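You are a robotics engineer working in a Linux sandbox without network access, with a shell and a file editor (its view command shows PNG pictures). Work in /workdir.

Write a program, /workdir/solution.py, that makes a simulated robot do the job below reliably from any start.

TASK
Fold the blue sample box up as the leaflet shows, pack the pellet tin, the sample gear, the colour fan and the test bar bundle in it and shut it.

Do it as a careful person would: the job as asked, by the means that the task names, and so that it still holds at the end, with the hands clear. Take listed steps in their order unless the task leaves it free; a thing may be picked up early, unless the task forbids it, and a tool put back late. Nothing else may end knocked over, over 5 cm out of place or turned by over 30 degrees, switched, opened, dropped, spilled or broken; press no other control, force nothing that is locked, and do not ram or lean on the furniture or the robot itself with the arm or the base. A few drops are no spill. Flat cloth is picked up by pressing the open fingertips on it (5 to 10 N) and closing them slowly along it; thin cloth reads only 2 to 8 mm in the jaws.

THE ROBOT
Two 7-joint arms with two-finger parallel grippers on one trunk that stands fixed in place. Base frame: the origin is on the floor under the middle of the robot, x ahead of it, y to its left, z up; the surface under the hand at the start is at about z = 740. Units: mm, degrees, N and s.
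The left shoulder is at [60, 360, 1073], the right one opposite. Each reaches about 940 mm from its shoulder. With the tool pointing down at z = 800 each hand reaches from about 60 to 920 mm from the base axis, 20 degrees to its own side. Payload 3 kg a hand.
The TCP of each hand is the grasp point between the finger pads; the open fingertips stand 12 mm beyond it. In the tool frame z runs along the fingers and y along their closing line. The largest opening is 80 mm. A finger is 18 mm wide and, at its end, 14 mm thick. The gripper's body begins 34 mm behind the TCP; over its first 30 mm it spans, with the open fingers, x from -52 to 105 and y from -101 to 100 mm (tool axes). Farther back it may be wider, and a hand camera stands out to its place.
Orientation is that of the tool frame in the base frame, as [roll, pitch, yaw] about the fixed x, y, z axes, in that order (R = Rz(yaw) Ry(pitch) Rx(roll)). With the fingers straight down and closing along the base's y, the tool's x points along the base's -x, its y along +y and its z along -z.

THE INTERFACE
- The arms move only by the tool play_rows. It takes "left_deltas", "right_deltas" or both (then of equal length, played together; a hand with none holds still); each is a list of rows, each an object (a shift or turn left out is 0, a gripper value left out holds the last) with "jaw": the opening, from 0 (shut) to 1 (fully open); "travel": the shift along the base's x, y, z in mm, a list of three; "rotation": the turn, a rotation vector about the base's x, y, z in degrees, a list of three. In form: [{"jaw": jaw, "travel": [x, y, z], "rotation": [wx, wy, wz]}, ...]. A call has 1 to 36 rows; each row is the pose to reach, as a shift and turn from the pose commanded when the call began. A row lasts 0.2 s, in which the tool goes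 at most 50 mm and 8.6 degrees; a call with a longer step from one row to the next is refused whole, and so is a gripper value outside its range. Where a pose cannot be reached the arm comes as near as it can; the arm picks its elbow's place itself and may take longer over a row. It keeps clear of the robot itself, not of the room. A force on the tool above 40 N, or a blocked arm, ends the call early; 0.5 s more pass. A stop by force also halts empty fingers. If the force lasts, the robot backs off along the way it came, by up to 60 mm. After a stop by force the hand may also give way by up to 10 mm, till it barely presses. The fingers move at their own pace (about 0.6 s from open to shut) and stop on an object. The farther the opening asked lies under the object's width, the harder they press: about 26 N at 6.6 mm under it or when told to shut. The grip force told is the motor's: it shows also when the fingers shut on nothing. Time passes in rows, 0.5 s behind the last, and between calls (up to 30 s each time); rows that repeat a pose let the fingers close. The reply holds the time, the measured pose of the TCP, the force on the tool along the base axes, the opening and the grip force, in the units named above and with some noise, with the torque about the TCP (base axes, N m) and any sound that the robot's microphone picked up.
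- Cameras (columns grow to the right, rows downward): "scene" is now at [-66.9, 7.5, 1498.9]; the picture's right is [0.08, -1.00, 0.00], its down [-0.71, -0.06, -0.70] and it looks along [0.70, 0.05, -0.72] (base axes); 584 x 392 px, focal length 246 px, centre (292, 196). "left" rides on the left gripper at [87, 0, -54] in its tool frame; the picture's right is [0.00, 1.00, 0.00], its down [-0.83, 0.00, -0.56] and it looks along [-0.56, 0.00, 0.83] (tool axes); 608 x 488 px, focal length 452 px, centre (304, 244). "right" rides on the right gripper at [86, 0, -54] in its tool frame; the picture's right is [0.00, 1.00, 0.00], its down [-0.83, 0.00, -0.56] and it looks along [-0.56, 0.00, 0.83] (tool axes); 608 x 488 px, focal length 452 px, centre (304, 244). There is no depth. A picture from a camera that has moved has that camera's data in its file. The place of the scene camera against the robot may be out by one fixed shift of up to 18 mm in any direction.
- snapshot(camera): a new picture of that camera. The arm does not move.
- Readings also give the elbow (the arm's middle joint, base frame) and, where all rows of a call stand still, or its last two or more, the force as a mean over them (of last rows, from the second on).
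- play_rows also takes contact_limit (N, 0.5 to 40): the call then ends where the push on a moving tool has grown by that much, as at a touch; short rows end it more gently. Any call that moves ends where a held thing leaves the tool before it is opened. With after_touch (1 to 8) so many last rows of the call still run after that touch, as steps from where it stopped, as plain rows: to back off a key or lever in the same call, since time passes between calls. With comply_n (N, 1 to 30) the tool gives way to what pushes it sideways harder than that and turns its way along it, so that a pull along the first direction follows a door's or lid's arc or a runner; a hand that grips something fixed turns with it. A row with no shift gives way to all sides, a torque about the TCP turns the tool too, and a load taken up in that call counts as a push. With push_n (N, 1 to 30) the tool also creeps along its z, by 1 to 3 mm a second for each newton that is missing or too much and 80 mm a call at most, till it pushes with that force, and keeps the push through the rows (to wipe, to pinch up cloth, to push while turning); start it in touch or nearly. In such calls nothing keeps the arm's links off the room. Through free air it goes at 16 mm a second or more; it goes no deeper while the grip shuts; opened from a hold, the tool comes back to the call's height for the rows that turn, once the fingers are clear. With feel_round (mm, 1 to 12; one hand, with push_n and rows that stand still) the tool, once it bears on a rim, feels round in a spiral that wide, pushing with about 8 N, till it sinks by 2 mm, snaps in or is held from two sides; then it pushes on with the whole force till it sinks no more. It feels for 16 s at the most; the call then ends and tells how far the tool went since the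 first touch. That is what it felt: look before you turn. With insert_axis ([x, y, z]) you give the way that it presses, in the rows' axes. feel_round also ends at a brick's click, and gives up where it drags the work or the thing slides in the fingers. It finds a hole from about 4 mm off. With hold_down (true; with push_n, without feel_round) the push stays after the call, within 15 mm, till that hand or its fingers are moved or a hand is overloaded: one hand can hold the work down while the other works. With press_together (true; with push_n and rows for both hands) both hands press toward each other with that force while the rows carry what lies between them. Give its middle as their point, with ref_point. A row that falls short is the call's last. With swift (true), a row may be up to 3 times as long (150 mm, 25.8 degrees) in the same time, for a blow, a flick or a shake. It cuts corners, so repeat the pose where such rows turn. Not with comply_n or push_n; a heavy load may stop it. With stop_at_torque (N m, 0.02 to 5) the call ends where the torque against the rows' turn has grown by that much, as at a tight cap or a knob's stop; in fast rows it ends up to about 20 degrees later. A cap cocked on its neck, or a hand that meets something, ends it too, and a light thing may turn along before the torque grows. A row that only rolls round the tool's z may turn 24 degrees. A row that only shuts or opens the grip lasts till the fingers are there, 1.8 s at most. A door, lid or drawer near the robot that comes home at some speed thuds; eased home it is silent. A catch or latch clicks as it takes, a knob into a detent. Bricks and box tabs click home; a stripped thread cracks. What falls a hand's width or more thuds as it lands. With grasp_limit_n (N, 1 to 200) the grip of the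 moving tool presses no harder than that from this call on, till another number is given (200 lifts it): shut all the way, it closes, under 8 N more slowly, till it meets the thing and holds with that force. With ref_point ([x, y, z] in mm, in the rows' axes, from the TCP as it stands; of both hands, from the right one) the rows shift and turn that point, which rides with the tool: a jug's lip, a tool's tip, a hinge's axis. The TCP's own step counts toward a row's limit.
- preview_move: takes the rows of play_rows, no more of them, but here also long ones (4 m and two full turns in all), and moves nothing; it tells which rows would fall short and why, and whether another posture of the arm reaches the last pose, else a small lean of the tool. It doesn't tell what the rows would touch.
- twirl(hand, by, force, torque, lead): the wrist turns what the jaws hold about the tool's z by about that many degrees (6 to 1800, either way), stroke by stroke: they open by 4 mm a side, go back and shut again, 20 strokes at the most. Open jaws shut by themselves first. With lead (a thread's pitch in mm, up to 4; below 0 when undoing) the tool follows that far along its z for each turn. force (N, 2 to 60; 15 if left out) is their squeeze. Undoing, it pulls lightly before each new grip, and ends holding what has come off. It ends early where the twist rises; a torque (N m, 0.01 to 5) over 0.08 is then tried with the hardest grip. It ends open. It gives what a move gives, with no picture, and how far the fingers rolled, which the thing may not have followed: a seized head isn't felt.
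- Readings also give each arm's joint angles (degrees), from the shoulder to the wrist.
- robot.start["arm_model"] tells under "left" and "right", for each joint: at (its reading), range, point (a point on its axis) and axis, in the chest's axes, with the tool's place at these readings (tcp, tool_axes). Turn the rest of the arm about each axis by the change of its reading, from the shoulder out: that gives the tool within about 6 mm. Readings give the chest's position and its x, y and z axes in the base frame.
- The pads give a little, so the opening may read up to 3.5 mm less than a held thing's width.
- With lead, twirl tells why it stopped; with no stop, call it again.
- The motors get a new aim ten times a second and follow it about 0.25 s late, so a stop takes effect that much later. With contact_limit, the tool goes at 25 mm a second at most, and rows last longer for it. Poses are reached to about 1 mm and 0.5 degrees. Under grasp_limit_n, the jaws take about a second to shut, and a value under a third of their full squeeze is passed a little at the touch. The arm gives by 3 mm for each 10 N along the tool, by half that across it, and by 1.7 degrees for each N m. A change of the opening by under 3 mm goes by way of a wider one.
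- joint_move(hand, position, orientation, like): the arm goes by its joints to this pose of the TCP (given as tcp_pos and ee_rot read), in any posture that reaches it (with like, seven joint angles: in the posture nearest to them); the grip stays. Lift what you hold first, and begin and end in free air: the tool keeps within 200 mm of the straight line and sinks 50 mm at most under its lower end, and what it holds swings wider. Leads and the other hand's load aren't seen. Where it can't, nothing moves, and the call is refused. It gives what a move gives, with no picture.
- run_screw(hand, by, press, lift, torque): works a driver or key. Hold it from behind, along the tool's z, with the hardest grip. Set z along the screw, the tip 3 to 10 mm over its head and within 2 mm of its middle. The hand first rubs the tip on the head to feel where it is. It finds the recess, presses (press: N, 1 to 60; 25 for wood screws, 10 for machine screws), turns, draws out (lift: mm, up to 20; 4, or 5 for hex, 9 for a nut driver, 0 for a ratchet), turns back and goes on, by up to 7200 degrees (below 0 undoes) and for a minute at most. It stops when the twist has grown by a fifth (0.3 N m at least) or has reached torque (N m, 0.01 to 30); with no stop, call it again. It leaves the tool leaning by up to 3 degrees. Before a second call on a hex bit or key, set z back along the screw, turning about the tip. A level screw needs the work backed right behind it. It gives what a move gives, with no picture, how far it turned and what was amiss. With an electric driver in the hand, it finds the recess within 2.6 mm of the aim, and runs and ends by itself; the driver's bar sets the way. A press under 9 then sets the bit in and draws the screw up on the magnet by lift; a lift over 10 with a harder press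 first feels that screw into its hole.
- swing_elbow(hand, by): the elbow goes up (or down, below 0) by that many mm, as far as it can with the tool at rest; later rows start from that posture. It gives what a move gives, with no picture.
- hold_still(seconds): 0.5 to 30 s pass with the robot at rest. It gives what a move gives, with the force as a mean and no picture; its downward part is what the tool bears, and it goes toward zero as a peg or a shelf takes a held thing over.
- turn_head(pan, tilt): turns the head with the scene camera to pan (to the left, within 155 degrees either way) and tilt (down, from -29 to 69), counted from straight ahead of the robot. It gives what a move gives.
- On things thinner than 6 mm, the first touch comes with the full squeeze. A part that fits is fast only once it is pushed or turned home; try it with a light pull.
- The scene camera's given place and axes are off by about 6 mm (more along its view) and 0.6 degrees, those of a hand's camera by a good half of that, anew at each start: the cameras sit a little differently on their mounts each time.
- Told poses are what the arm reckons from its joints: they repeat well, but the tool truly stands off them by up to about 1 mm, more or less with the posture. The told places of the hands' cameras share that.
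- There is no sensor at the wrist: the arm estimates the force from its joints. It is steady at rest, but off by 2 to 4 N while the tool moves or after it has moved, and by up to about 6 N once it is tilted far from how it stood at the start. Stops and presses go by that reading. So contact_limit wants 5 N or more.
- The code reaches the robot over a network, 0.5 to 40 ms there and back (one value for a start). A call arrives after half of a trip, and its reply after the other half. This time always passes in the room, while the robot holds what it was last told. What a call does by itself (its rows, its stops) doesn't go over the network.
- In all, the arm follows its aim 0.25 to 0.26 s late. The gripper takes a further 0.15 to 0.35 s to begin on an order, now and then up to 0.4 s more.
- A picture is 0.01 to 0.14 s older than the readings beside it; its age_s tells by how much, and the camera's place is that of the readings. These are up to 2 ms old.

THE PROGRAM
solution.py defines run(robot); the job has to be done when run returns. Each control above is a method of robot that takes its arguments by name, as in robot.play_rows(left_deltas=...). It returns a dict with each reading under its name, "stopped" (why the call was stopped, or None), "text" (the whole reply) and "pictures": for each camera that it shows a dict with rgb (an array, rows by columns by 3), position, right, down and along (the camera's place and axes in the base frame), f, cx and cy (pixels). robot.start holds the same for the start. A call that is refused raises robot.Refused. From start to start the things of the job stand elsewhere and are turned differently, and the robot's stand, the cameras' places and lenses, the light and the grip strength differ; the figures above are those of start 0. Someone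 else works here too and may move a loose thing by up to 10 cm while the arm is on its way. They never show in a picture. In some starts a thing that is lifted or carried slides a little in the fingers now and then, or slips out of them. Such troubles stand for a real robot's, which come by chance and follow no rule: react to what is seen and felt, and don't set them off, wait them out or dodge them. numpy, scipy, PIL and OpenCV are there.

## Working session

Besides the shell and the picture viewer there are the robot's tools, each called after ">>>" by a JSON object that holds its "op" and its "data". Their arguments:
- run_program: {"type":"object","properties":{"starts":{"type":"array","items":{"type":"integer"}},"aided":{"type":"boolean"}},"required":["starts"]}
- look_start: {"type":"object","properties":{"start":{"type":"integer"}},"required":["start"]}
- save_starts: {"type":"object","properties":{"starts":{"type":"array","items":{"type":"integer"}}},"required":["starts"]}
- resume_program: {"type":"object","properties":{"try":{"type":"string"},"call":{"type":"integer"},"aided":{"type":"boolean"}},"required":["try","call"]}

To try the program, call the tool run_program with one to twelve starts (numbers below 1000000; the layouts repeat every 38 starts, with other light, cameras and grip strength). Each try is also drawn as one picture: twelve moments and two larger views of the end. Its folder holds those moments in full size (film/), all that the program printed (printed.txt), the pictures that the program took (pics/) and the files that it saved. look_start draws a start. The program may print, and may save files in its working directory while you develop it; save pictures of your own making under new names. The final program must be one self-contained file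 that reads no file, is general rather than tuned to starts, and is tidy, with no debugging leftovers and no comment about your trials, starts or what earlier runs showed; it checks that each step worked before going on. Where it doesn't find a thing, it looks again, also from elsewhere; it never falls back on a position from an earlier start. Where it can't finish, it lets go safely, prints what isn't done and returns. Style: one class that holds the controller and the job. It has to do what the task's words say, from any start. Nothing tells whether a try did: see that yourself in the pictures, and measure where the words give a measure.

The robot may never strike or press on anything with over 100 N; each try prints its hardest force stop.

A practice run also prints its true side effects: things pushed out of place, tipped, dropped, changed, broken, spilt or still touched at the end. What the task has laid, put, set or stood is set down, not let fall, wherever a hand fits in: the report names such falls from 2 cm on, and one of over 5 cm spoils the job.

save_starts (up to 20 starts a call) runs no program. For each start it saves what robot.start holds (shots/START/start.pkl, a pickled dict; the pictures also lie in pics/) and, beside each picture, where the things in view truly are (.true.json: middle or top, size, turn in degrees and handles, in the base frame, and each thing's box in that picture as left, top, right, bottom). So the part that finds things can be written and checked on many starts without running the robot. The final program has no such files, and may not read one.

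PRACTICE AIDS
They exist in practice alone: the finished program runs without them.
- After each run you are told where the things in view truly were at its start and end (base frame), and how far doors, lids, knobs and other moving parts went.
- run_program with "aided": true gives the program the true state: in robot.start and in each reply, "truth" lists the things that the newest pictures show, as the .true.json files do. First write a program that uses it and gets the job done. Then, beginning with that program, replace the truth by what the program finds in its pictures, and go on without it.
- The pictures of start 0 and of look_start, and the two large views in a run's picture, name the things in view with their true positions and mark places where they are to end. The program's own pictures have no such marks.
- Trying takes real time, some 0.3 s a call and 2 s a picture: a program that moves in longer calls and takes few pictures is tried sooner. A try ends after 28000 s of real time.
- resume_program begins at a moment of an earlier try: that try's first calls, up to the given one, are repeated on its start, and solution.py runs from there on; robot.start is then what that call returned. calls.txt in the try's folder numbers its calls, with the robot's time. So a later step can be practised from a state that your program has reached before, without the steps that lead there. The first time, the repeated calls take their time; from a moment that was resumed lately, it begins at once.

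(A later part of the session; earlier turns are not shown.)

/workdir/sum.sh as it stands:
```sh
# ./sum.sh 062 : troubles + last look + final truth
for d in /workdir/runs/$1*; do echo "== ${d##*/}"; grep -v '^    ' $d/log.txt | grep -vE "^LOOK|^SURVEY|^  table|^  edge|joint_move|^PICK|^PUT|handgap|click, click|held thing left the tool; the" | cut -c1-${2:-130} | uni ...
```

>>> {"op": "run_program", "data": {"starts": [0,3,5,13,19], "aided": true}}

```text
start 0: the program ran to its end; ended at 830 s after 416 calls; force stops 0; side effects: none; picture: runs/062_start0/film.png
truly, at the start (base frame, mm): blue sample box middle [618.0, 35.0, 741.0], turned 16.0 degrees; pellet tin middle [589.0, -271.0, 749.0], turned -36.0 degrees; blue sample box inside top [617.0, 37.0, 743.0], turned 16.0 degrees; sample gear middle [726.0, -230.0, 748.0], turned 174.0 degrees; colour fan middle [639.0, 438.0, 748.0], turned -140.0 degrees; test bar bundle middle [752.0, 361.0, 748.0], turned -43.0 degrees; blue sample box lid middle [558.0, 246.0, 741.0], turned to 0.0 degrees (shut 90.0, open 0.0); blue sample box inner wall middle [664.0, -128.0, 741.0], turned to 0.0 degrees (shut 90.0, open 0.0); blue sample box wall top middle [657.0, -100.0, 741.0], turned to -0.0 degrees (shut 90.0, open 0.0); blue sample box left front ear middle [536.0, -105.0, 741.0], turned to -0.0 degrees (shut 90.0, open 0.0); blue sample box lid flap middle [530.0, 345.0, 741.0], turned to 0.0 degrees (shut 90.0, open 0.0); blue sample box front wall middle [649.0, -73.0, 741.0], turned to -0.0 degrees (shut 90.0, open 0.0); blue sample box right lid wing middle [660.0, 279.0, 741.0], turned to 0.0 degrees (shut 90.0, open 0.0); blue sample box left lid wing middle [454.0, 220.0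, 741.0], turned to 0.0 degrees (shut 90.0, open 0.0); blue sample box back wall middle [587.0, 143.0, 741.0], turned to -0.0 degrees (shut 90.0, open 0.0); blue sample box right back ear middle [700.0, 175.0, 741.0], turned to 0.0 degrees (shut 90.0, open 0.0)
truly, at the end (base frame, mm): blue sample box middle [607.0, 11.0, 741.0], turned 4.0 degrees; pellet tin middle [569.0, 36.0, 752.0], turned 22.0 degrees; blue sample box inside top [607.0, 13.0, 743.0], turned 4.0 degrees; sample gear middle [572.0, -18.0, 751.0], turned -128.0 degrees; colour fan middle [637.0, -12.0, 751.0], turned -175.0 degrees; test bar bundle middle [592.0, 537.0, 748.0], turned -43.0 degrees; blue sample box lid flap middle [588.0, 269.0, 888.0], turned to 59.4 degrees (shut 90.0, open 0.0); blue sample box left lid wing middle [509.0, 190.0, 837.0], turned to 96.3 degrees (shut 90.0, open 0.0)
truly, parts that move: blue sample box lid turns from 90 (shut) to 0 (open) degrees: 0 at the start, -0.8 to 7.8 on the way, -0.8 at the end; blue sample box inner wall turns from 90 (shut) to 0 (open) degrees: 0 at the start, -1.4 to 101.4 on the way, 94.9 at the end; blue sample box wall top turns from 90 (shut) to 0 (open) degrees: -0 at the start, -1.6 to 97.1 on the way, 84.3 at the end; blue sample box left front ear turns from 90 (shut) to 0 (open) degrees: -0 at the start, -52.3 to 155.1 on the way, 89.6 at the end; blue sample box lid flap turns from 90 (shut) to 0 (open) degrees: 0 at the start, 0 to 104.5 on the way, 59.4 at the end; blue sample box front wall turns from 90 (shut) to 0 (open) degrees: -0 at the start, -0 to 91.6 on the way, 89.5 at the end; blue sample box right lid wing turns from 90 (shut) to 0 (open) degrees: 0 at the start, -0.1 to 161 on the way, 95.9 at the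 end; blue sample box left lid wing turns from 90 (shut) to 0 (open) degrees: 0 at the start, -0.4 to 161.8 on the way, 96.3 at the end

start 3: the program ran to its end; ended at 743 s after 363 calls; force stops 1, the hardest at 40 N; side effects: none; picture: runs/062_start3/film.png
truly, at the start (base frame, mm): blue sample box middle [680.0, -79.0, 741.0], turned 5.0 degrees; pellet tin middle [551.0, -295.0, 749.0], turned -156.0 degrees; blue sample box inside top [680.0, -77.0, 743.0], turned 5.0 degrees; sample gear middle [585.0, -383.0, 748.0], turned -81.0 degrees; colour fan middle [760.0, 390.0, 748.0], turned -156.0 degrees; test bar bundle middle [882.0, 208.0, 748.0], turned -41.0 degrees; blue sample box left lid wing middle [554.0, 133.0, 741.0], turned to 0.0 degrees (shut 90.0, open 0.0); blue sample box lid middle [661.0, 139.0, 741.0], turned to 0.0 degrees (shut 90.0, open 0.0); blue sample box inner wall middle [694.0, -248.0, 741.0], turned to -0.0 degrees (shut 90.0, open 0.0); blue sample box wall top middle [692.0, -220.0, 741.0], turned to -0.0 degrees (shut 90.0, open 0.0); blue sample box left back ear middle [553.0, 22.0, 741.0], turned to 0.0 degrees (shut 90.0, open 0.0); blue sample box left front ear middle [573.0, -201.0, 741.0], turned to -0.0 degrees (shut 90.0, open 0.0); blue sample box front wall middle [689.0, -191.0, 741.0], turned to -0.0 degrees (shut 90.0, open 0.0); blue sample box lid flap middle [652.0, 242.0, 741.0], turned to 0.0 degrees (shut 90.0, open 0.0); blue sample box back wall middle [670.0, 33.0, 741.0], turned to -0.0 degrees (shut 90.0, open 0.0); blue sample box right lid wing middle [767.0, 152.0, 741.0], turned to 0.0 degrees (shut 90.0, open 0.0)
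truly, at the end (base frame, mm): blue sample box middle [600.0, 12.0, 741.0], turned 3.0 degrees; pellet tin middle [562.0, 39.0, 752.0], turned -96.0 degrees; blue sample box inside top [600.0, 14.0, 743.0], turned 3.0 degrees; sample gear middle [565.0, -17.0, 751.0], turned -22.0 degrees; colour fan middle [631.0, -11.0, 751.0], turned -177.0 degrees; test bar bundle middle [882.0, 208.0, 748.0], turned -41.0 degrees; blue sample box lid flap middle [587.0, 266.0, 891.0], turned to 59.6 degrees (shut 90.0, open 0.0); blue sample box left lid wing middle [506.0, 190.0, 839.0], turned to 96.0 degrees (shut 90.0, open 0.0)
truly, parts that move: blue sample box left lid wing turns from 90 (shut) to 0 (open) degrees: 0 at the start, -0.7 to 161.2 on the way, 96 at the end; blue sample box lid turns from 90 (shut) to 0 (open) degrees: 0 at the start, -0.5 to 8 on the way, -0.5 at the end; blue sample box inner wall turns from 90 (shut) to 0 (open) degrees: -0 at the start, -0 to 111.7 on the way, 97.6 at the end; blue sample box wall top turns from 90 (shut) to 0 (open) degrees: -0 at the start, -0.1 to 97.5 on the way, 81.6 at the end; blue sample box left back ear turns from 90 (shut) to 0 (open) degrees: 0 at the start, -57.3 to 158.4 on the way, 92.5 at the end; blue sample box left front ear turns from 90 (shut) to 0 (open) degrees: -0 at the start, -52.7 to 157.1 on the way, 89.7 at the end; blue sample box front wall turns from 90 (shut) to 0 (open) degrees: -0 at the start, -0 to 90.3 on the way, 89.5 at the end; blue sample box lid flap turns from 90 (shut) to 0 (open) degrees: 0 at the start, 0 to 102.6 on the way, 59.6 at the end

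start 5: the program ran to its end; ended at 722 s after 353 calls; force stops 0; side effects: none; picture: runs/062_start5/film.png
truly, at the start (base frame, mm): blue sample box middle [676.0, 49.0, 741.0], turned 12.0 degrees; pellet tin middle [772.0, -245.0, 749.0], turned -164.0 degrees; blue sample box inside top [675.0, 51.0, 743.0], turned 12.0 degrees; sample gear middle [666.0, -222.0, 748.0], turned 27.0 degrees; colour fan middle [768.0, 486.0, 748.0], turned 109.0 degrees; test bar bundle middle [836.0, 597.0, 748.0], turned 138.0 degrees; blue sample box inner wall middle [711.0, -117.0, 741.0], turned to -0.0 degrees (shut 90.0, open 0.0); blue sample box wall top middle [705.0, -89.0, 741.0], turned to -0.0 degrees (shut 90.0, open 0.0); blue sample box left front ear middle [584.0, -85.0, 741.0], turned to -0.0 degrees (shut 90.0, open 0.0); blue sample box front wall middle [699.0, -60.0, 741.0], turned to -0.0 degrees (shut 90.0, open 0.0); blue sample box left side middle [561.0, 25.0, 741.0], turned to 0.0 degrees (shut 90.0, open 0.0); blue sample box right front ear middle [813.0, -37.0, 741.0], turned to -0.0 degrees (shut 90.0, open 0.0); blue sample box right side middle [790.0, 74.0, 741.0], turned to 0.0 degrees (shut 90.0, open 0.0); blue sample box left back ear middle [538.0, 135.0, 741.0], turned to 0.0 degrees (shut 90.0, open 0.0); blue sample box back wall middle [652.0, 159.0, 741.0], turned to -0.0 degrees (shut 90.0, open 0.0)
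truly, at the end (base frame, mm): blue sample box middle [592.0, 11.0, 741.0], turned 3.0 degrees; pellet tin middle [554.0, 39.0, 752.0], turned -105.0 degrees; blue sample box inside top [592.0, 13.0, 743.0], turned 3.0 degrees; sample gear middle [556.0, -17.0, 751.0], turned 86.0 degrees; colour fan middle [623.0, -14.0, 751.0], turned -177.0 degrees; test bar bundle middle [836.0, 597.0, 748.0], turned 138.0 degrees; blue sample box lid flap middle [579.0, 267.0, 890.0], turned to 59.2 degrees (shut 90.0, open 0.0); blue sample box left lid wing middle [498.0, 191.0, 839.0], turned to 97.2 degrees (shut 90.0, open 0.0)
truly, parts that move: blue sample box inner wall turns from 90 (shut) to 0 (open) degrees: -0 at the start, -0 to 110 on the way, 96.1 at the end; blue sample box wall top turns from 90 (shut) to 0 (open) degrees: -0 at the start, -0.1 to 96.9 on the way, 83 at the end; blue sample box left front ear turns from 90 (shut) to 0 (open) degrees: -0 at the start, -53.2 to 156.5 on the way, 89.7 at the end; blue sample box front wall turns from 90 (shut) to 0 (open) degrees: -0 at the start, -0.1 to 90.5 on the way, 89.5 at the end; blue sample box left side turns from 90 (shut) to 0 (open) degrees: 0 at the start, -0.5 to 154.4 on the way, 88.8 at the end; blue sample box right front ear turns from 90 (shut) to 0 (open) degrees: -0 at the start, -54.5 to 155.2 on the way, 89.6 at the end; blue sample box right side turns from 90 (shut) to 0 (open) degrees: 0 at the start, 0 to 153.5 on the way, 90.2 at the end; blue sample box left back ear turns from 90 (shut) to 0 (open) degrees: 0 at the start, -57.8 to 158.3 on the way, 92.9 at the end

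start 13: the program ran to its end; ended at 725 s after 352 calls; force stops 0; side effects: none; picture: runs/062_start13/film.png
truly, at the start (base frame, mm): blue sample box middle [609.0, 19.0, 741.0], turned 31.0 degrees; pellet tin middle [525.0, -381.0, 749.0], turned -41.0 degrees; blue sample box inside top [608.0, 20.0, 743.0], turned 31.0 degrees; sample gear middle [740.0, -362.0, 748.0], turned 49.0 degrees; colour fan middle [589.0, 464.0, 748.0], turned -166.0 degrees; test bar bundle middle [612.0, 362.0, 748.0], turned -153.0 degrees; blue sample box lid middle [497.0, 207.0, 741.0], turned to 0.0 degrees (shut 90.0, open 0.0); blue sample box lid flap middle [444.0, 295.0, 741.0], turned to 0.0 degrees (shut 90.0, open 0.0); blue sample box left lid wing middle [403.0, 156.0, 741.0], turned to 0.0 degrees (shut 90.0, open 0.0); blue sample box right lid wing middle [587.0, 265.0, 741.0], turned to 0.0 degrees (shut 90.0, open 0.0); blue sample box back wall middle [551.0, 115.0, 741.0], turned to -0.0 degrees (shut 90.0, open 0.0); blue sample box left front ear middle [565.0, -138.0, 741.0], turned to -0.0 degrees (shut 90.0, open 0.0); blue sample box left back ear middle [451.0, 55.0, 741.0], turned to 0.0 degrees (shut 90.0, open 0.0); blue sample box right back ear middle [652.0, 175.0, 741.0], turned to 0.0 degrees (shut 90.0, open 0.0); blue sample box left side middle [508.0, -41.0, 741.0], turned to 0.0 degrees (shut 90.0, open 0.0); blue sample box front wall middle [666.0, -78.0, 741.0], turned to -0.0 degrees (shut 90.0, open 0.0)
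truly, at the end (base frame, mm): blue sample box middle [559.0, 9.0, 741.0], turned 3.0 degrees; pellet tin middle [522.0, 37.0, 752.0], turned 18.0 degrees; blue sample box inside top [559.0, 11.0, 743.0], turned 3.0 degrees; sample gear middle [524.0, -19.0, 751.0], turned 108.0 degrees; colour fan middle [592.0, -17.0, 751.0], turned -177.0 degrees; test bar bundle middle [711.0, 460.0, 748.0], turned -153.0 degrees; blue sample box lid flap middle [545.0, 263.0, 892.0], turned to 58.8 degrees (shut 90.0, open 0.0); blue sample box left lid wing middle [464.0, 187.0, 840.0], turned to 95.4 degrees (shut 90.0, open 0.0)
truly, parts that move: blue sample box lid turns from 90 (shut) to 0 (open) degrees: 0 at the start, -0.6 to 6.9 on the way, -0.6 at the end; blue sample box lid flap turns from 90 (shut) to 0 (open) degrees: 0 at the start, 0 to 105.2 on the way, 58.8 at the end; blue sample box left lid wing turns from 90 (shut) to 0 (open) degrees: 0 at the start, -0.1 to 160.1 on the way, 95.4 at the end; blue sample box right lid wing turns from 90 (shut) to 0 (open) degrees: 0 at the start, -0.1 to 162.3 on the way, 96.7 at the end; blue sample box back wall turns from 90 (shut) to 0 (open) degrees: -0 at the start, -0.3 to 39.1 on the way, 37.8 at the end; blue sample box left front ear turns from 90 (shut) to 0 (open) degrees: -0 at the start, -53.1 to 156.9 on the way, 89.6 at the end; blue sample box left back ear turns from 90 (shut) to 0 (open) degrees: 0 at the start, -57.6 to 158.3 on the way, 93 at the end; blue sample box right back ear turns from 90 (shut) to 0 (open) degrees: 0 at the start, -55.3 to 158.6 on the way, 93 at the end

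start 19: the program ran to its end; ended at 792 s after 376 calls; force stops 0; side effects: none; picture: runs/062_start19/film.png
truly, at the start (base frame, mm): blue sample box middle [498.0, -16.0, 741.0], turned 29.0 degrees; pellet tin middle [466.0, -301.0, 749.0], turned 75.0 degrees; blue sample box inside top [497.0, -14.0, 743.0], turned 29.0 degrees; sample gear middle [525.0, -431.0, 748.0], turned 174.0 degrees; colour fan middle [499.0, 355.0, 748.0], turned -42.0 degrees; test bar bundle middle [637.0, 305.0, 748.0], turned 119.0 degrees; blue sample box inner wall middle [580.0, -164.0, 741.0], turned to 0.0 degrees (shut 90.0, open 0.0); blue sample box wall top middle [566.0, -139.0, 741.0], turned to -0.0 degrees (shut 90.0, open 0.0); blue sample box left front ear middle [450.0, -171.0, 741.0], turned to -0.0 degrees (shut 90.0, open 0.0); blue sample box front wall middle [552.0, -114.0, 741.0], turned to -0.0 degrees (shut 90.0, open 0.0); blue sample box left side middle [395.0, -73.0, 741.0], turned to 0.0 degrees (shut 90.0, open 0.0); blue sample box right front ear middle [655.0, -58.0, 741.0], turned to -0.0 degrees (shut 90.0, open 0.0); blue sample box right lid wing middle [484.0, 231.0, 741.0], turned to 0.0 degrees (shut 90.0, open 0.0); blue sample box right back ear middle [546.0, 138.0, 741.0], turned to 0.0 degrees (shut 90.0, open 0.0); blue sample box right side middle [600.0, 41.0, 741.0], turned to 0.0 degrees (shut 90.0, open 0.0); blue sample box lid middle [392.0, 176.0, 741.0], turned to 0.0 degrees (shut 90.0, open 0.0)
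truly, at the end (base frame, mm): blue sample box middle [448.0, -1.0, 741.0], turned 3.0 degrees
truly, parts that move: blue sample box inner wall turns from 90 (shut) to 0 (open) degrees: 0 at the start, 0 to 110 on the way, 93.7 at the end; blue sample box wall top turns from 90 (shut) to 0 (open) degrees: -0 at the start, -0.1 to 97.5 on the way, 85.4 at the end; blue sample box left front ear turns from 90 (shut) to 0 (open) degrees: -0 at the start, -53.1 to 156.9 on the way, 89.6 at the end; blue sample box front wall turns from 90 (shut) to 0 (open) degrees: -0 at the start, -0 to 90.5 on the way, 89.5 at the end; blue sample box left side turns from 90 (shut) to 0 (open) degrees: 0 at the start, -0.1 to 154.8 on the way, 89.7 at the end; blue sample box right front ear turns from 90 (shut) to 0 (open) degrees: -0 at the start, -57.6 to 156.5 on the way, 89.6 at the end; blue sample box right lid wing turns from 90 (shut) to 0 (open) degrees: 0 at the start, -0.1 to 162.9 on the way, 97 at the end; blue sample box right back ear turns from 90 (shut) to 0 (open) degrees: 0 at the start, -55.3 to 159.8 on the way, 91.3 at the end
```

```bash
cd /workdir && ./sum.sh 062
```

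```text
== 062_start0
Stopped: packing the colour fan didn't work. Not done: packing the colour fan, packing the test bar bundle, shutting the lid.
76:/92 88:/91 108:ns/88 127:fs/80 143:ff/69 160:fb/76 189:fw/75 211:fw/92 232:nw/89 251:fw/89 272:f6/88 290:bw/72 310:/71 332:/74 354:/71 376:/74 395:/74 415:/73 
 NS=92/89 FS=94/90 NFE=89/90 FFE=90/90 NBE=91/92 FBE=91/93 FW=86/90 WT=82/84 IW=97/95 BW=36/36 FL=60/59 NW=101/96 FWi=101/96
== 062_start13
Stopped: packing the colour fan didn't work. Not done: packing the colour fan, packing the test bar bundle, shutting the lid.
46:/92 58:/89 78:ns/85 97:fs/84 113:ff/75 130:fb/83 155:fw/88 175:nw/92 194:fw/89 215:f5/86 232:bw/79 251:/79 272:/86 293:/89 313:/79 332:/83 351:/75 
 NS=92/89 FS=94/89 NFE=89/90 FFE=96/90 NBE=92/93 FBE=95/93 FW=88/90 WT=82/84 IW=97/95 BW=38/38 FL=61/59 NW=100/95 FWi=102/97
== 062_start19
The box is folded, packed and shut.
60:/80 71:/84 90:ns/80 109:fs/79 126:ff/69 142:fb/76 172:fw/80 192:nw/91 212:fw/87 232:f4/87 249:bw/72 268:/74 287:/76 308:/71 327:/70 348:/71 375:l4/81 
 NS=94/90 FS=94/90 NFE=90/90 FFE=90/90 NBE=92/91 FBE=91/91 FW=87/90 WT=82/85 IW=97/94 BW=88/88 LID=90/94 FL=86/85 NW=101/95 FWi=101/97
== 062_start3
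  > 142 stopped in row 3 (left hand): the force on the tool passed its limit at 40 N (the readings are from after the stop); the c
Interrupted: stopped in row 3 (left hand): the force on the tool passed its limit at 40 N (the readings are from after the stop); 
Stopped: packing the colour fan didn't work. Not done: packing the colour fan, packing the test bar bundle, shutting the lid.
45:/93 56:/86 76:ns/82 95:fs/80 111:ff/73 127:fb/80 148:fw/82 166:fw/84 186:nw/92 205:fw/88 226:f6/90 242:bw/72 261:/71 281:/70 303:/71 323:/73 343:/70 362:/70 
 NS=92/89 FS=94/90 NFE=89/90 FFE=90/90 NBE=93/92 FBE=91/92 FW=86/90 WT=82/82 IW=97/98 BW=37/37 FL=61/60 NW=102/96 FWi=101/96
== 062_start5
Stopped: packing the colour fan didn't work. Not done: packing the colour fan, packing the test bar bundle, shutting the lid.
44:/93 55:/90 75:ns/88 94:fs/80 110:ff/72 126:fb/81 155:fw/93 175:nw/93 194:fw/89 214:f5/88 230:bw/76 249:/78 270:/76 292:/74 312:/78 332:/92 352:/88 
 NS=93/89 FS=94/90 NFE=90/90 FFE=89/90 NBE=91/93 FBE=91/93 FW=86/90 WT=82/83 IW=97/96 BW=37/37 FL=61/59 NW=102/97 FWi=101/95
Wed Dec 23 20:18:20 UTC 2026
```

```bash
cd /workdir && ls && wc -l src/*.py && cat src/a_head.py src/b_motion.py
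```

```text
D23.pkl
b.sh
core0.py
dev.py
devlib.py
ed.py
exp.py
exp_all.py
exp_data.py
exp_front.py
exp_pair.py
exp_tuck.py
final.py
fitc.py
k2.py
k3.py
k4.py
k5.py
kin.py
last.sh
lib0.py
looks.py
mont.py
off.py
ortho.py
pics
runs
sh.py
shots
show_truth.py
solution.py
src
start0
steps.py
sum.sh
t1.py
t2.py
t3.py
t4.py
t5.py
t6.py
t7.py
t8.py
tail.py
tops.py
x1.py
  121 src/a_head.py
  138 src/b_motion.py
   95 src/d_vision.py
   77 src/e_room.py
   79 src/f_look.py
  165 src/g_items.py
  216 src/h_fold.py
   75 src/i_job.py
  966 total
"""Folds the blue sample box, packs the four samples in it and shuts it.

Places are given in the box's frame: u runs across the blank, away from the robot, v along it toward
the lid, z up from the table. A hand's place is that of the middle between its fingertips.
"""
import re
from contextlib import suppress
from functools import partial
from itertools import product, starmap

import cv2
import numpy as np
from scipy.optimize import least_squares
from scipy.spatial.transform import Rotation

HANDS = ("left", "right")
CAMERAS = ("left", "right", "scene")
SIDE = {"left": 1, "right": -1}
SHOULDER = {"left": np.array([60.0, 360.0]), "right": np.array([60.0, -360.0])}
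TABLE = 740.0
TIP = 12.0
UP = np.array([0.0, 0.0, 1.0])
REACH = 770.0
# Where each hand looks at the box from, and a posture there that leaves the arms room beside each other.
HOME = {"left": (0, 290, 230), "right": (0, -150, 230)}
POSTURE = {"left": [-15, -6, 22, 138, 3, 46, -82], "right": [-8, 6, 32, 126, -4, 49, -66]}
# The hand behind its fingers as boxes: bounds along the tool's x, its y, and back from the fingertips.
BODY = [(-20, 20, -102, 102, 45, 76), (-32, 32, -102, 102, 76, 112), (-50, 50, -50, 50, 112, 300),
        (-52, -20, -18, 18, 50, 100), (68, 105, -22, 22, 48, 95), (20, 90, -15, 15, 80, 115)]

# Outlines: (distance from the crease, one end, other end).
SIDE_WALL = [(0, -83.3, 83.3), (51, -83.3, 83.3)]
FAR_EAR = [(0, 94.5, 140.5), (38.7, 94.5, 140.5), (59, 94.5, 130.8)]
NEAR_EAR = [(distance, -high, -low) for distance, low, high in FAR_EAR]
WING = [(0, 144, 295.3), (15, 149.3, 289.4), (29, 165.2, 283.8), (43.1, 191.4, 278.2)]
# Panel: parent, outward direction in the flat blank, the crease's distance from the floor's middle, outline.
PANELS = {
    "floor": (None, (0, 1), -86.5, [(0, -91.5, 91.5), (173, -91.5, 91.5)]),
    "far side": ("floor", (1, 0), 91.5, SIDE_WALL),
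    "near side": ("floor", (-1, 0), 91.5, SIDE_WALL),
    "far front ear": ("far side", (0, -1), 83.3, FAR_EAR),
    "far back ear": ("far side", (0, 1), 83.3, FAR_EAR),
    "near front ear": ("near side", (0, -1), 83.3, NEAR_EAR),
    "near back ear": ("near side", (0, 1), 83.3, NEAR_EAR),
    "front wall": ("floor", (0, -1), 86.5, [(0, -91.5, 91.5), (50.9, -91.5, 91.5)]),
    "wall top": ("front wall", (0, -1), 137.4, [(0, -88.5, 88.5), (6.8, -88.5, 88.5)]),
    "inner wall": ("wall top", (0, -1), 144.2, [(0, -88.5, 88.5), (48.6, -86, 86)]),
    "back wall": ("floor", (0, 1), 86.5, [(0, -91.5, 91.5), (51.2, -91.5, 91.5)]),
    "lid": ("back wall", (0, 1), 137.7, [(0, -87, 87), (163, -87, 87)]),
    "far wing": ("lid", (1, 0), 87, WING),
    "near wing": ("lid", (-1, 0), 87, WING),
    "flap": ("lid", (0, 1), 300.7, [(0, -82.8, 82.8), (43.7, -70.7, 70.7)]),
}
ROLLED = ("front wall", "wall top", "inner wall")
LOCKED = (90, 82, 97)
# The least angle at which each crease has to rest for the later steps to work.
ENOUGH = {"far side": 86, "near side": 86, "far front ear": 70, "near front ear": 70, "far back ear": 70,
          "near back ear": 70, "front wall": 80, "far wing": 89, "near wing": 89, "flap": 48, "back wall": 27}
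# Sample: length, width where it is gripped, height at which its colour shows.
ITEMS = {"pellet tin": (46, 48, 18), "sample gear": (46, 46, 16),
         "colour fan": (70, 34, 15), "test bar bundle": (75, 12, 8)}
BERTHS = {"pellet tin": (-38, 30), "sample gear": (-38, -27), "colour fan": (34, -28), "test bar bundle": (34, 24)}
# The leaflet's lean, its dark drawings as ellipses on its face, and points on its face and stand.
SLOPE = 35.0
DRAWINGS = [(-101, 54, 34, 34), (100, 59, 41, 30), (-155, 153, 40, 22), (150, 226, 42, 14)]
LEAFLET = np.array([(8 + 0.7 * z, y, z) for z in range(0, 266, 22) for y in range(-210, 211, 15)]
                   + [(x, y, z) for z in range(0, 266, 22) for y in (-210, 210) for x in range(200, int(0.7 * z), -20)])


def cos(angle):
    return np.cos(np.radians(angle))


def sin(angle):
    return np.sin(np.radians(angle))


def turn(x=0.0, y=0.0, z=0.0):
    return Rotation.from_rotvec([x, y, z], degrees=True).as_matrix()


def stance(yaw=0.0, lean_u=0.0, lean_v=0.0):
    """Axes of a hand that points down. At yaw 0 its camera faces the robot's side; a lean tips its top that way."""
    return turn(-lean_v, lean_u) @ turn(z=yaw) @ np.diag([-1.0, 1.0, -1.0])


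def foremost(axes, direction, gap=0.0):
    """The offset from the middle between the fingertips to their part that lies foremost along direction."""
    along = np.array(direction, float) @ axes[:, :2]
    return axes[:, :2] @ (np.sign(along) * (np.abs(along) > 0.2) * [8.7, 14 + gap / 2])


def placed(points, pose):
    """Base coordinates of points on a thing that lies on the table at pose (x, y, yaw)."""
    return np.asarray(points, float) @ turn(z=pose[2]).T + [pose[0], pose[1], TABLE]


def within(points, pose):
    return (np.asarray(points, float) - [pose[0], pose[1], TABLE]) @ turn(z=pose[2])


def shape(angles):
    """Corners of both faces of each panel, for these crease angles."""
    frames, faces = {None: (np.eye(3), 1.5 * UP)}, {}
    for name, (parent, out, crease, outline) in PANELS.items():
        out, along = np.array([*out, 0.0]), np.abs([out[1], out[0], 0.0])
        axes, shift = frames[parent]
        fold = turn(angles[name] * out[1], -angles[name] * out[0])
        axes, shift = frames[name] = axes @ fold, shift + crease * axes @ (out - fold @ out)
        ring = np.array([(d, a) for d, a, _ in outline] + [(d, b) for d, _, b in outline[::-1]])
        middle = ((ring + [crease, 0]) @ [out, along]) @ axes.T + shift
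        faces[name] = np.array([middle + 1.5 * axes[:, 2], middle - 1.5 * axes[:, 2]])
    return faces


def sample(image, pixels):
    """The image's values at an array (rows, columns, 2) of pixel places; zero outside it."""
    pixels = pixels.astype(np.float32)
    return cv2.remap(image, pixels[..., 0], pixels[..., 1], cv2.INTER_LINEAR)


class BoxPacker:
    """The controller and the job. A step that doesn't go as planned raises RuntimeError."""

    def __init__(self, robot):
        self.robot, self.reading = robot, robot.start
        self.aim = {hand: self.measured(hand) for hand in HANDS}
        self.gap = dict.fromkeys(HANDS, 80.0)
        self.carrier = self.origin = None
        self.finished, self.clicks, self.presses = True, 0, 0
        self.white = {camera: np.ones(3) for camera in CAMERAS}
        self.mounts = {camera: np.zeros(6) for camera in CAMERAS}
        self.pose = np.array([600.0, 0.0, 0.0])
        self.angles = dict.fromkeys(PANELS, 0.0)
        self.table = self.leaflet = self.workplace = None
        self.items = {}

    # Moving

    def measured(self, hand):
        axes = Rotation.from_euler("xyz", self.reading[hand + "_ee_rot"], degrees=True).as_matrix()
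        return np.array(self.reading[hand + "_tcp_pos"], float), axes

    def tip(self, hand, aimed=False):
        place, axes = self.aim[hand] if aimed else self.measured(hand)
        return within(place + TIP * axes[:, 2], self.pose)

    def play(self, rows, **options):
        """Plays rows of (TCP, axes, gap), given in the base frame."""
        while any(rows.values()):
            deltas = {hand + "_deltas": [
                {"travel": (place - self.aim[hand][0]).tolist(), "jaw": float(np.clip(gap / 80, 0, 1)),
                 "rotation": Rotation.from_matrix(axes @ self.aim[hand][1].T).as_rotvec(degrees=True).tolist()}
                for place, axes, gap in rows[hand][:36]] for hand in rows}
            self.reading = self.robot.play_rows(**deltas, **options)
            self.clicks += self.reading["text"].count("click")
            stop = self.reading["stopped"] or ("out of reach" if "out of reach" in self.reading["text"] else "")
            done = int(re.search(r"row (\d+)|$", stop).group(1) or 1) if stop else 36
            for hand in rows:
                *self.aim[hand], self.gap[hand] = rows[hand][:done][-1]
            if stop:
                self.aim = {hand: self.measured(hand) for hand in HANDS}
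                if self.carrier or "left the tool" not in stop:
                    raise RuntimeError(stop)
            rows = {hand: rows[hand][done - bool(stop):] for hand in rows}

    def move(self, ways, speed=200.0, dwell=0, **options):
        """Moves each hand through its waypoints (tip, stance, gap); what a waypoint leaves out stays as it is."""
        rows = {hand: [(*self.aim[hand], self.gap[hand])] for hand in ways}
        for waypoints in zip(*ways.values()):
            legs, count = {}, 1
            for hand, waypoint in zip(ways, waypoints):
                place, axes, gap = rows[hand][-1]
                tip, new_axes, new_gap = (*waypoint, None, None)[:3]
                new_axes = axes if new_axes is None else turn(z=self.pose[2]) @ new_axes
                shift = placed(tip, self.pose) - TIP * new_axes[:, 2] - place
                swing = Rotation.from_matrix(new_axes @ axes.T).as_rotvec(degrees=True)
                legs[hand] = shift, swing, 0 if new_gap is None else new_gap - gap
                count = max(count, np.ceil(np.linalg.norm(shift) * 5 / speed), np.ceil(np.linalg.norm(swing) / 7.5))
            for hand, (shift, swing, opening) in legs.items():
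                place, axes, gap = rows[hand][-1]
                rows[hand] += [(place + part * shift, turn(*part * swing) @ axes, gap + part * opening)
                               for part in np.arange(1, count + 1) / count]
        self.play({hand: way[1:] + way[-1:] * dwell for hand, way in rows.items()}, **options)

    def go(self, hand, *waypoints, **options):
        self.move({hand: waypoints}, **options)

    def wait(self, seconds):
        self.reading = self.robot.hold_still(seconds=seconds)

    def ease(self, hands):
        """Slowly takes the load off those of the hands that press on something."""
        self.move({hand: [(self.tip(hand),)] for hand in hands
                   if np.linalg.norm(self.tip(hand) - self.tip(hand, True)) > 3}, speed=25)

    def hop(self, targets, height=80.0):
        """Takes hands to their targets by way of this height. Each turns where it is farther from the other."""
        self.ease(targets)
        ways = {}
        for hand, (tip, axes, gap) in targets.items():
            here, there = np.maximum([self.tip(hand, True), tip], [-np.inf, -np.inf, height])
            if len(targets) == 1:
                ways[hand] = [(here,), (there, axes, gap), (tip,)]
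            elif here[2] >= there[2]:
                ways[hand] = [(here,), ([there[0], *here[1:]], axes, gap), (there,), (tip,)]
            else:
                ways[hand] = [(here,), ([here[0], *there[1:]],), (there, axes, gap), (tip,)]
        self.move(ways, dwell=1)
        self.aim.update({hand: self.measured(hand) for hand in targets})

    def home(self):
        """Takes both hands to where they overlook the box."""
        top = max(corners[..., 2].max() for corners in shape(self.angles).values())
        self.hop({hand: (HOME[hand], stance(-90 * SIDE[hand]), 80) for hand in HANDS}, np.clip(top + 30, 110, 225))
        for hand in HANDS:
            if abs(self.reading[hand + "_joint angles"][2] - POSTURE[hand][2]) > 14:
                with suppress(self.robot.Refused):
                    self.reading = self.robot.joint_move(hand=hand, position=self.reading[hand + "_tcp_pos"],
                                                         orientation=self.reading[hand + "_ee_rot"], like=POSTURE[hand])
                    self.aim[hand] = self.measured(hand)

    def stand_by(self, *hands):
        """Raises hands to their own sides, out of the head camera's view of the table."""
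        self.ease(hands)
        self.move({hand: [(np.maximum(self.tip(hand, True), [-np.inf, -np.inf, 240]),),
                          (within([390, 360 * SIDE[hand], TABLE + 478], self.pose), stance(-self.pose[2]), 80)]
                   for hand in hands}, dwell=1)

    def give(self, hand, force):
        """How far beyond a contact the yielding arm has to aim to press with this force."""
        outward = np.r_[self.aim[hand][0][:2] - SHOULDER[hand], 0] @ turn(z=self.pose[2])
        soft = 0.6 * outward / np.linalg.norm(outward) + 0.8 * UP
        return 0.28 * np.array(force, float) + 0.3 * soft * (soft @ force)

    def hold(self, hand, spot, axes, gap, force, other=None):
        """Presses the card down at spot with one hand, while the other, if given, goes to its waypoint."""
        spot = np.array(spot, float) + UP * (np.abs(axes[2, :2]) @ [8.7, 14 + gap / 2])
        self.hop({each: (spot + 5 * UP, axes, gap) if each == hand else other
                  for each in (HANDS if other else [hand])}, max(85, spot[2] + 30))
        self.go(hand, (spot - UP,), (spot + self.give(hand, 0.6 * force[2] * UP),), speed=15, dwell=2)
        sunk = spot[2] - self.tip(hand)[2]
        if abs(sunk) > 2.5:
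            raise RuntimeError("the card isn't where the holding hand came down")
        self.go(hand, (spot - sunk * UP + self.give(hand, force),), speed=15)

    def feel_table(self, hand, level):
        """Touches what lies under the fingertips, known to be this high; gives their reading for the table top."""
        self.go(hand, ([*self.tip(hand, True)[:2], level - 2.5],), speed=12, dwell=1)
        return self.tip(hand)[2] - level

    def feel_edge(self, hand, waypoint, inward):
        """Moves a finger against a card edge that it should meet at the waypoint; gives how much farther in it is."""
        for depth in (2.5, 5, 7.5, 10):
            self.go(hand, (waypoint[0] + depth * inward, *waypoint[1:]), speed=12)
            if (self.tip(hand, True) - self.tip(hand)) @ inward > 1.7:
                return (self.tip(hand) - waypoint[0]) @ inward
        raise RuntimeError("the finger didn't meet the card's edge")
```

```bash
cd /workdir && cat src/e_room.py src/f_look.py
```

```text
    def search(self, views, points, weights, pose, span, swing):
        """The pose within span and swing at which points of positive weight fall on blue and the others don't."""
        step = span / 16
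        while step > 1:
            steps = np.arange(-span, span + 0.1, step)
            shifts, best = np.array(list(product(steps, steps, [0]))), []
            for yaw in pose[2] + np.arange(-swing, swing + 0.1, step / 4):
                spots = placed(points, (*pose[:2], yaw)) + shifts[:, None]
                scores = sum(sample(view["card"], self.project(view, spots)) @ weights for view in views)
                best.append((scores.max(), *(pose[:2] + shifts[scores.argmax(), :2]), yaw))
            pose, span, swing, step = np.array(max(best)[1:]), step, step / 4, step / 3
        return pose

    def search_box(self, view, span, swing):
        points = np.array(list(product(range(-180, 181, 18), range(-230, 390, 18), [3])))
        inside = sample(self.silhouette(view, shape(self.angles)), self.project(view, placed([points], self.pose)))
        self.pose = self.search([view], points, inside[0] - 0.4, self.pose, span, swing)

    def find_leaflet(self, views):
        """Finds the leaflet by its four dark drawings."""
        across, up = np.array(list(product(range(-200, 201, 12), range(18, 250, 12)))).T
        drawn = np.any([np.hypot((across - a) / wide, (up - b) / high) < 1 for a, b, wide, high in DRAWINGS], axis=0)
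        points = np.c_[up * sin(SLOPE), across, up * cos(SLOPE)]
        pose = self.search(views[-1:], points, drawn - 0.2, np.array([self.table[0, 0] + 450, 50, 0]), 300, 25)
        self.leaflet = self.search(views, points, drawn - 0.4, pose, 20, 0.5)
        return sample(views[-1]["card"], self.project(views[-1], placed([points[drawn]], self.leaflet))).mean() > 0.45

    def find_table(self, view):
        """Finds the light table top's bounds at its dark rim."""
        def edge(start, direction):
            way = np.arange(0, 1100, 3.0)[:, None] * direction + start
            band = way[:, None] + np.arange(-90, 91, 10)[:, None] * np.cross(direction, UP)
            red = np.median(sample(view["rgb"][..., 0], self.project(view, band)), axis=1)
            dark = np.argmax(red[15:] < 0.6 * red[:-15])
            return way[15 + dark]

        front = edge(np.array([self.pose[0] + 100, self.pose[1] - 300, TABLE]), np.array([-1, 0, 0]))[0]
        right, left = (edge(np.array([front + 150, self.pose[1] + away, TABLE]), np.array([0, np.sign(away), 0]))[1]
                       for away in (-240, 340))
        self.table = np.array([[front, right], [front + 700, left]])

    def detect(self, view, name, middle, span):
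        """The pose of a sample that lies on the table within span of middle, or None."""
        length, width, level = ITEMS[name]
        step = 1.0 if span < 200 else 2.0
        steps = np.arange(-span, span, step)
        ground = np.stack(np.meshgrid(middle[0] + steps, middle[1] + steps, [TABLE + level]), -1)[:, :, 0]
        leaflet = cv2.convexHull(np.int32(self.project(view, placed(LEAFLET, self.leaflet))))
        top = sample(cv2.fillConvexPoly(view["rgb"].copy(), leaflet, 0), self.project(view, ground))
        top *= ((ground[..., :2] > self.table[0] - 25) & (ground[..., :2] < self.table[1] + 25)).all(2)[..., None]

        def disc(outer, inner=0.0):
            radius = step * np.hypot(*np.mgrid[-int(outer / step):int(outer / step) + 1,
                                               -int(outer / step):int(outer / step) + 1])
            return np.uint8((radius <= outer) & (radius >= inner))

        if name == "sample gear":
            light = cv2.GaussianBlur(top.min(2), (0, 0), 1.5 / step)
            ring, brightest = cv2.erode(light, disc(17, 9), borderValue=0), cv2.dilate(top.max(2), disc(17, 9))
            hole = (ring - light) / (ring + 20) * (ring > 0.55 * brightest)
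            return np.array([*ground.reshape(-1, 3)[hole.argmax(), :2], 0]) if hole.max() > 0.15 else None
        red, green, blue = cv2.split(cv2.GaussianBlur(top, (0, 0), 1.2 / step) + 5)
        warm, yellowish = green < 0.85 * red - 12, green - blue > 0.16 * (red - blue)
        mask = {"colour fan": (red < 0.92 * green - 10) & (blue < 0.95 * green - 6),
                "test bar bundle": warm & yellowish, "pellet tin": warm & ~yellowish}[name]
        mask = cv2.morphologyEx(np.uint8(mask), cv2.MORPH_OPEN, disc(3))
        peak = ground.reshape(-1, 3)[cv2.GaussianBlur(np.float32(mask), (0, 0), 0.4 * length / step).argmax()]
        spots = ground[mask > 0]
        spots = np.float32(spots - peak)[np.linalg.norm(spots - peak, axis=1) < 0.7 * length, :2]
        if len(spots) * step ** 2 < 0.25 * length * width:
            return None
        hull = cv2.moments(cv2.convexHull(np.ascontiguousarray(spots)))
        yaw = np.degrees(np.arctan2(2 * hull["mu11"], hull["mu20"] - hull["mu02"])) / 2
        if not 0.8 < np.ptp(spots @ [cos(yaw), sin(yaw)]) / length < 1.3:
            return None
        return np.array([peak[0] + hull["m10"] / hull["m00"], peak[1] + hull["m01"] / hull["m00"], yaw])

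    # Looking

    def shoot(self, *cameras):
        return [self.develop(camera, self.robot.snapshot(camera=camera)["pictures"][camera]) for camera in cameras]

    def note_items(self, views, everywhere=False):
        """Updates the places of the samples that these pictures show; gives their names."""
        seen = set()
        for name, view in product(ITEMS, views):
            if name not in seen and (everywhere or name in self.items):
                found = self.detect(view, name, *((self.table.mean(0), 700) if everywhere else (self.items[name], 150)))
                if found is not None:
                    self.items[name] = found
                    seen.add(name)
        return seen

    def survey(self):
        """Finds the table, the leaflet, the blank and the samples, and calibrates the cameras on the blank."""
        for pan, tilt in ((5, 48), (20, 45), (-15, 45)):
            self.stand_by(*HANDS)
            self.reading = self.robot.turn_head(pan=pan, tilt=tilt)
            views = self.shoot(*CAMERAS)
            self.mounts = {camera: np.zeros(6) for camera in CAMERAS}
            self.pose = np.array([600 * cos(pan), 600 * sin(pan), 0])
            self.search_box(views[-1], 280, 50)
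            if self.fit(views, calibrate=True) < 0.5:
                continue
            self.home()
            if self.fit(views + self.shoot(*HANDS), calibrate=True, reaches=(24, 12, 6, 3, 3)) < 0.5:
                continue
            self.find_table(views[-1])
            if self.find_leaflet(views):
                break
        else:
            raise RuntimeError("the blank and the leaflet weren't found")
        foot = placed(LEAFLET, self.leaflet)[:, 0].min()
        self.workplace = np.array([max(min(555, foot - 250), self.table[0, 0] + 115), 10, 3])
        for name in set(ITEMS) - self.note_items(views, everywhere=True):
            self.seek(name)

    def seek(self, name):
        """Looks for a sample over the whole table, from one place after another."""
        self.items.pop(name, None)
        self.stand_by(*HANDS)
        for x, y, z in ((390, 360, 478), (330, 220, 380), (330, 520, 380), (620, 480, 380), (620, 220, 380)):
            self.move({hand: [(within([x, y * SIDE[hand], TABLE + z], self.pose),)] for hand in HANDS}, dwell=1)
            if name in self.note_items(self.shoot(*CAMERAS), everywhere=True):
                return self.stand_by(*HANDS)
        raise RuntimeError(f"the {name} wasn't found")

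    def guess(self, views, creases):
        """Searches the whole range of these creases' angles."""
        for name in creases:
            if name == "front wall":
                self.scan(views, ROLLED, [LOCKED, *product(range(0, 71, 10), range(0, 61, 15), range(0, 61, 20))])
            elif name == "lid":
                self.scan(views, ("back wall", "lid"), product(range(0, 91, 10), range(0, 96, 6)))
            else:
                self.scan(views, (name,), range(-30 * name.endswith("ear"), 112, 3))

    def look(self, *changed):
        """Measures the box's pose and creases from above, searching widely for the creases just worked on."""
        self.home()
        for again in (False, True):
            views = self.shoot(*CAMERAS)
            if again:
                self.search_box(views[-1], 150, 35)
            self.guess(views, changed)
            before = self.pose
            self.fit(views, reaches=(24, 12, 6))
            if np.abs(self.pose - before).max() > 4:
                self.guess(views, changed)
            creases = [name for name, angle in self.angles.items()
                       if name in changed or (angle > 3 and name not in ROLLED[1:] and not name.endswith("ear"))]
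            if self.fit(views, creases, reaches=(10, 5, 3)) > 0.5 - 0.1 * again:
                self.note_items(views)
                return
        raise RuntimeError("the box doesn't look as expected")
```

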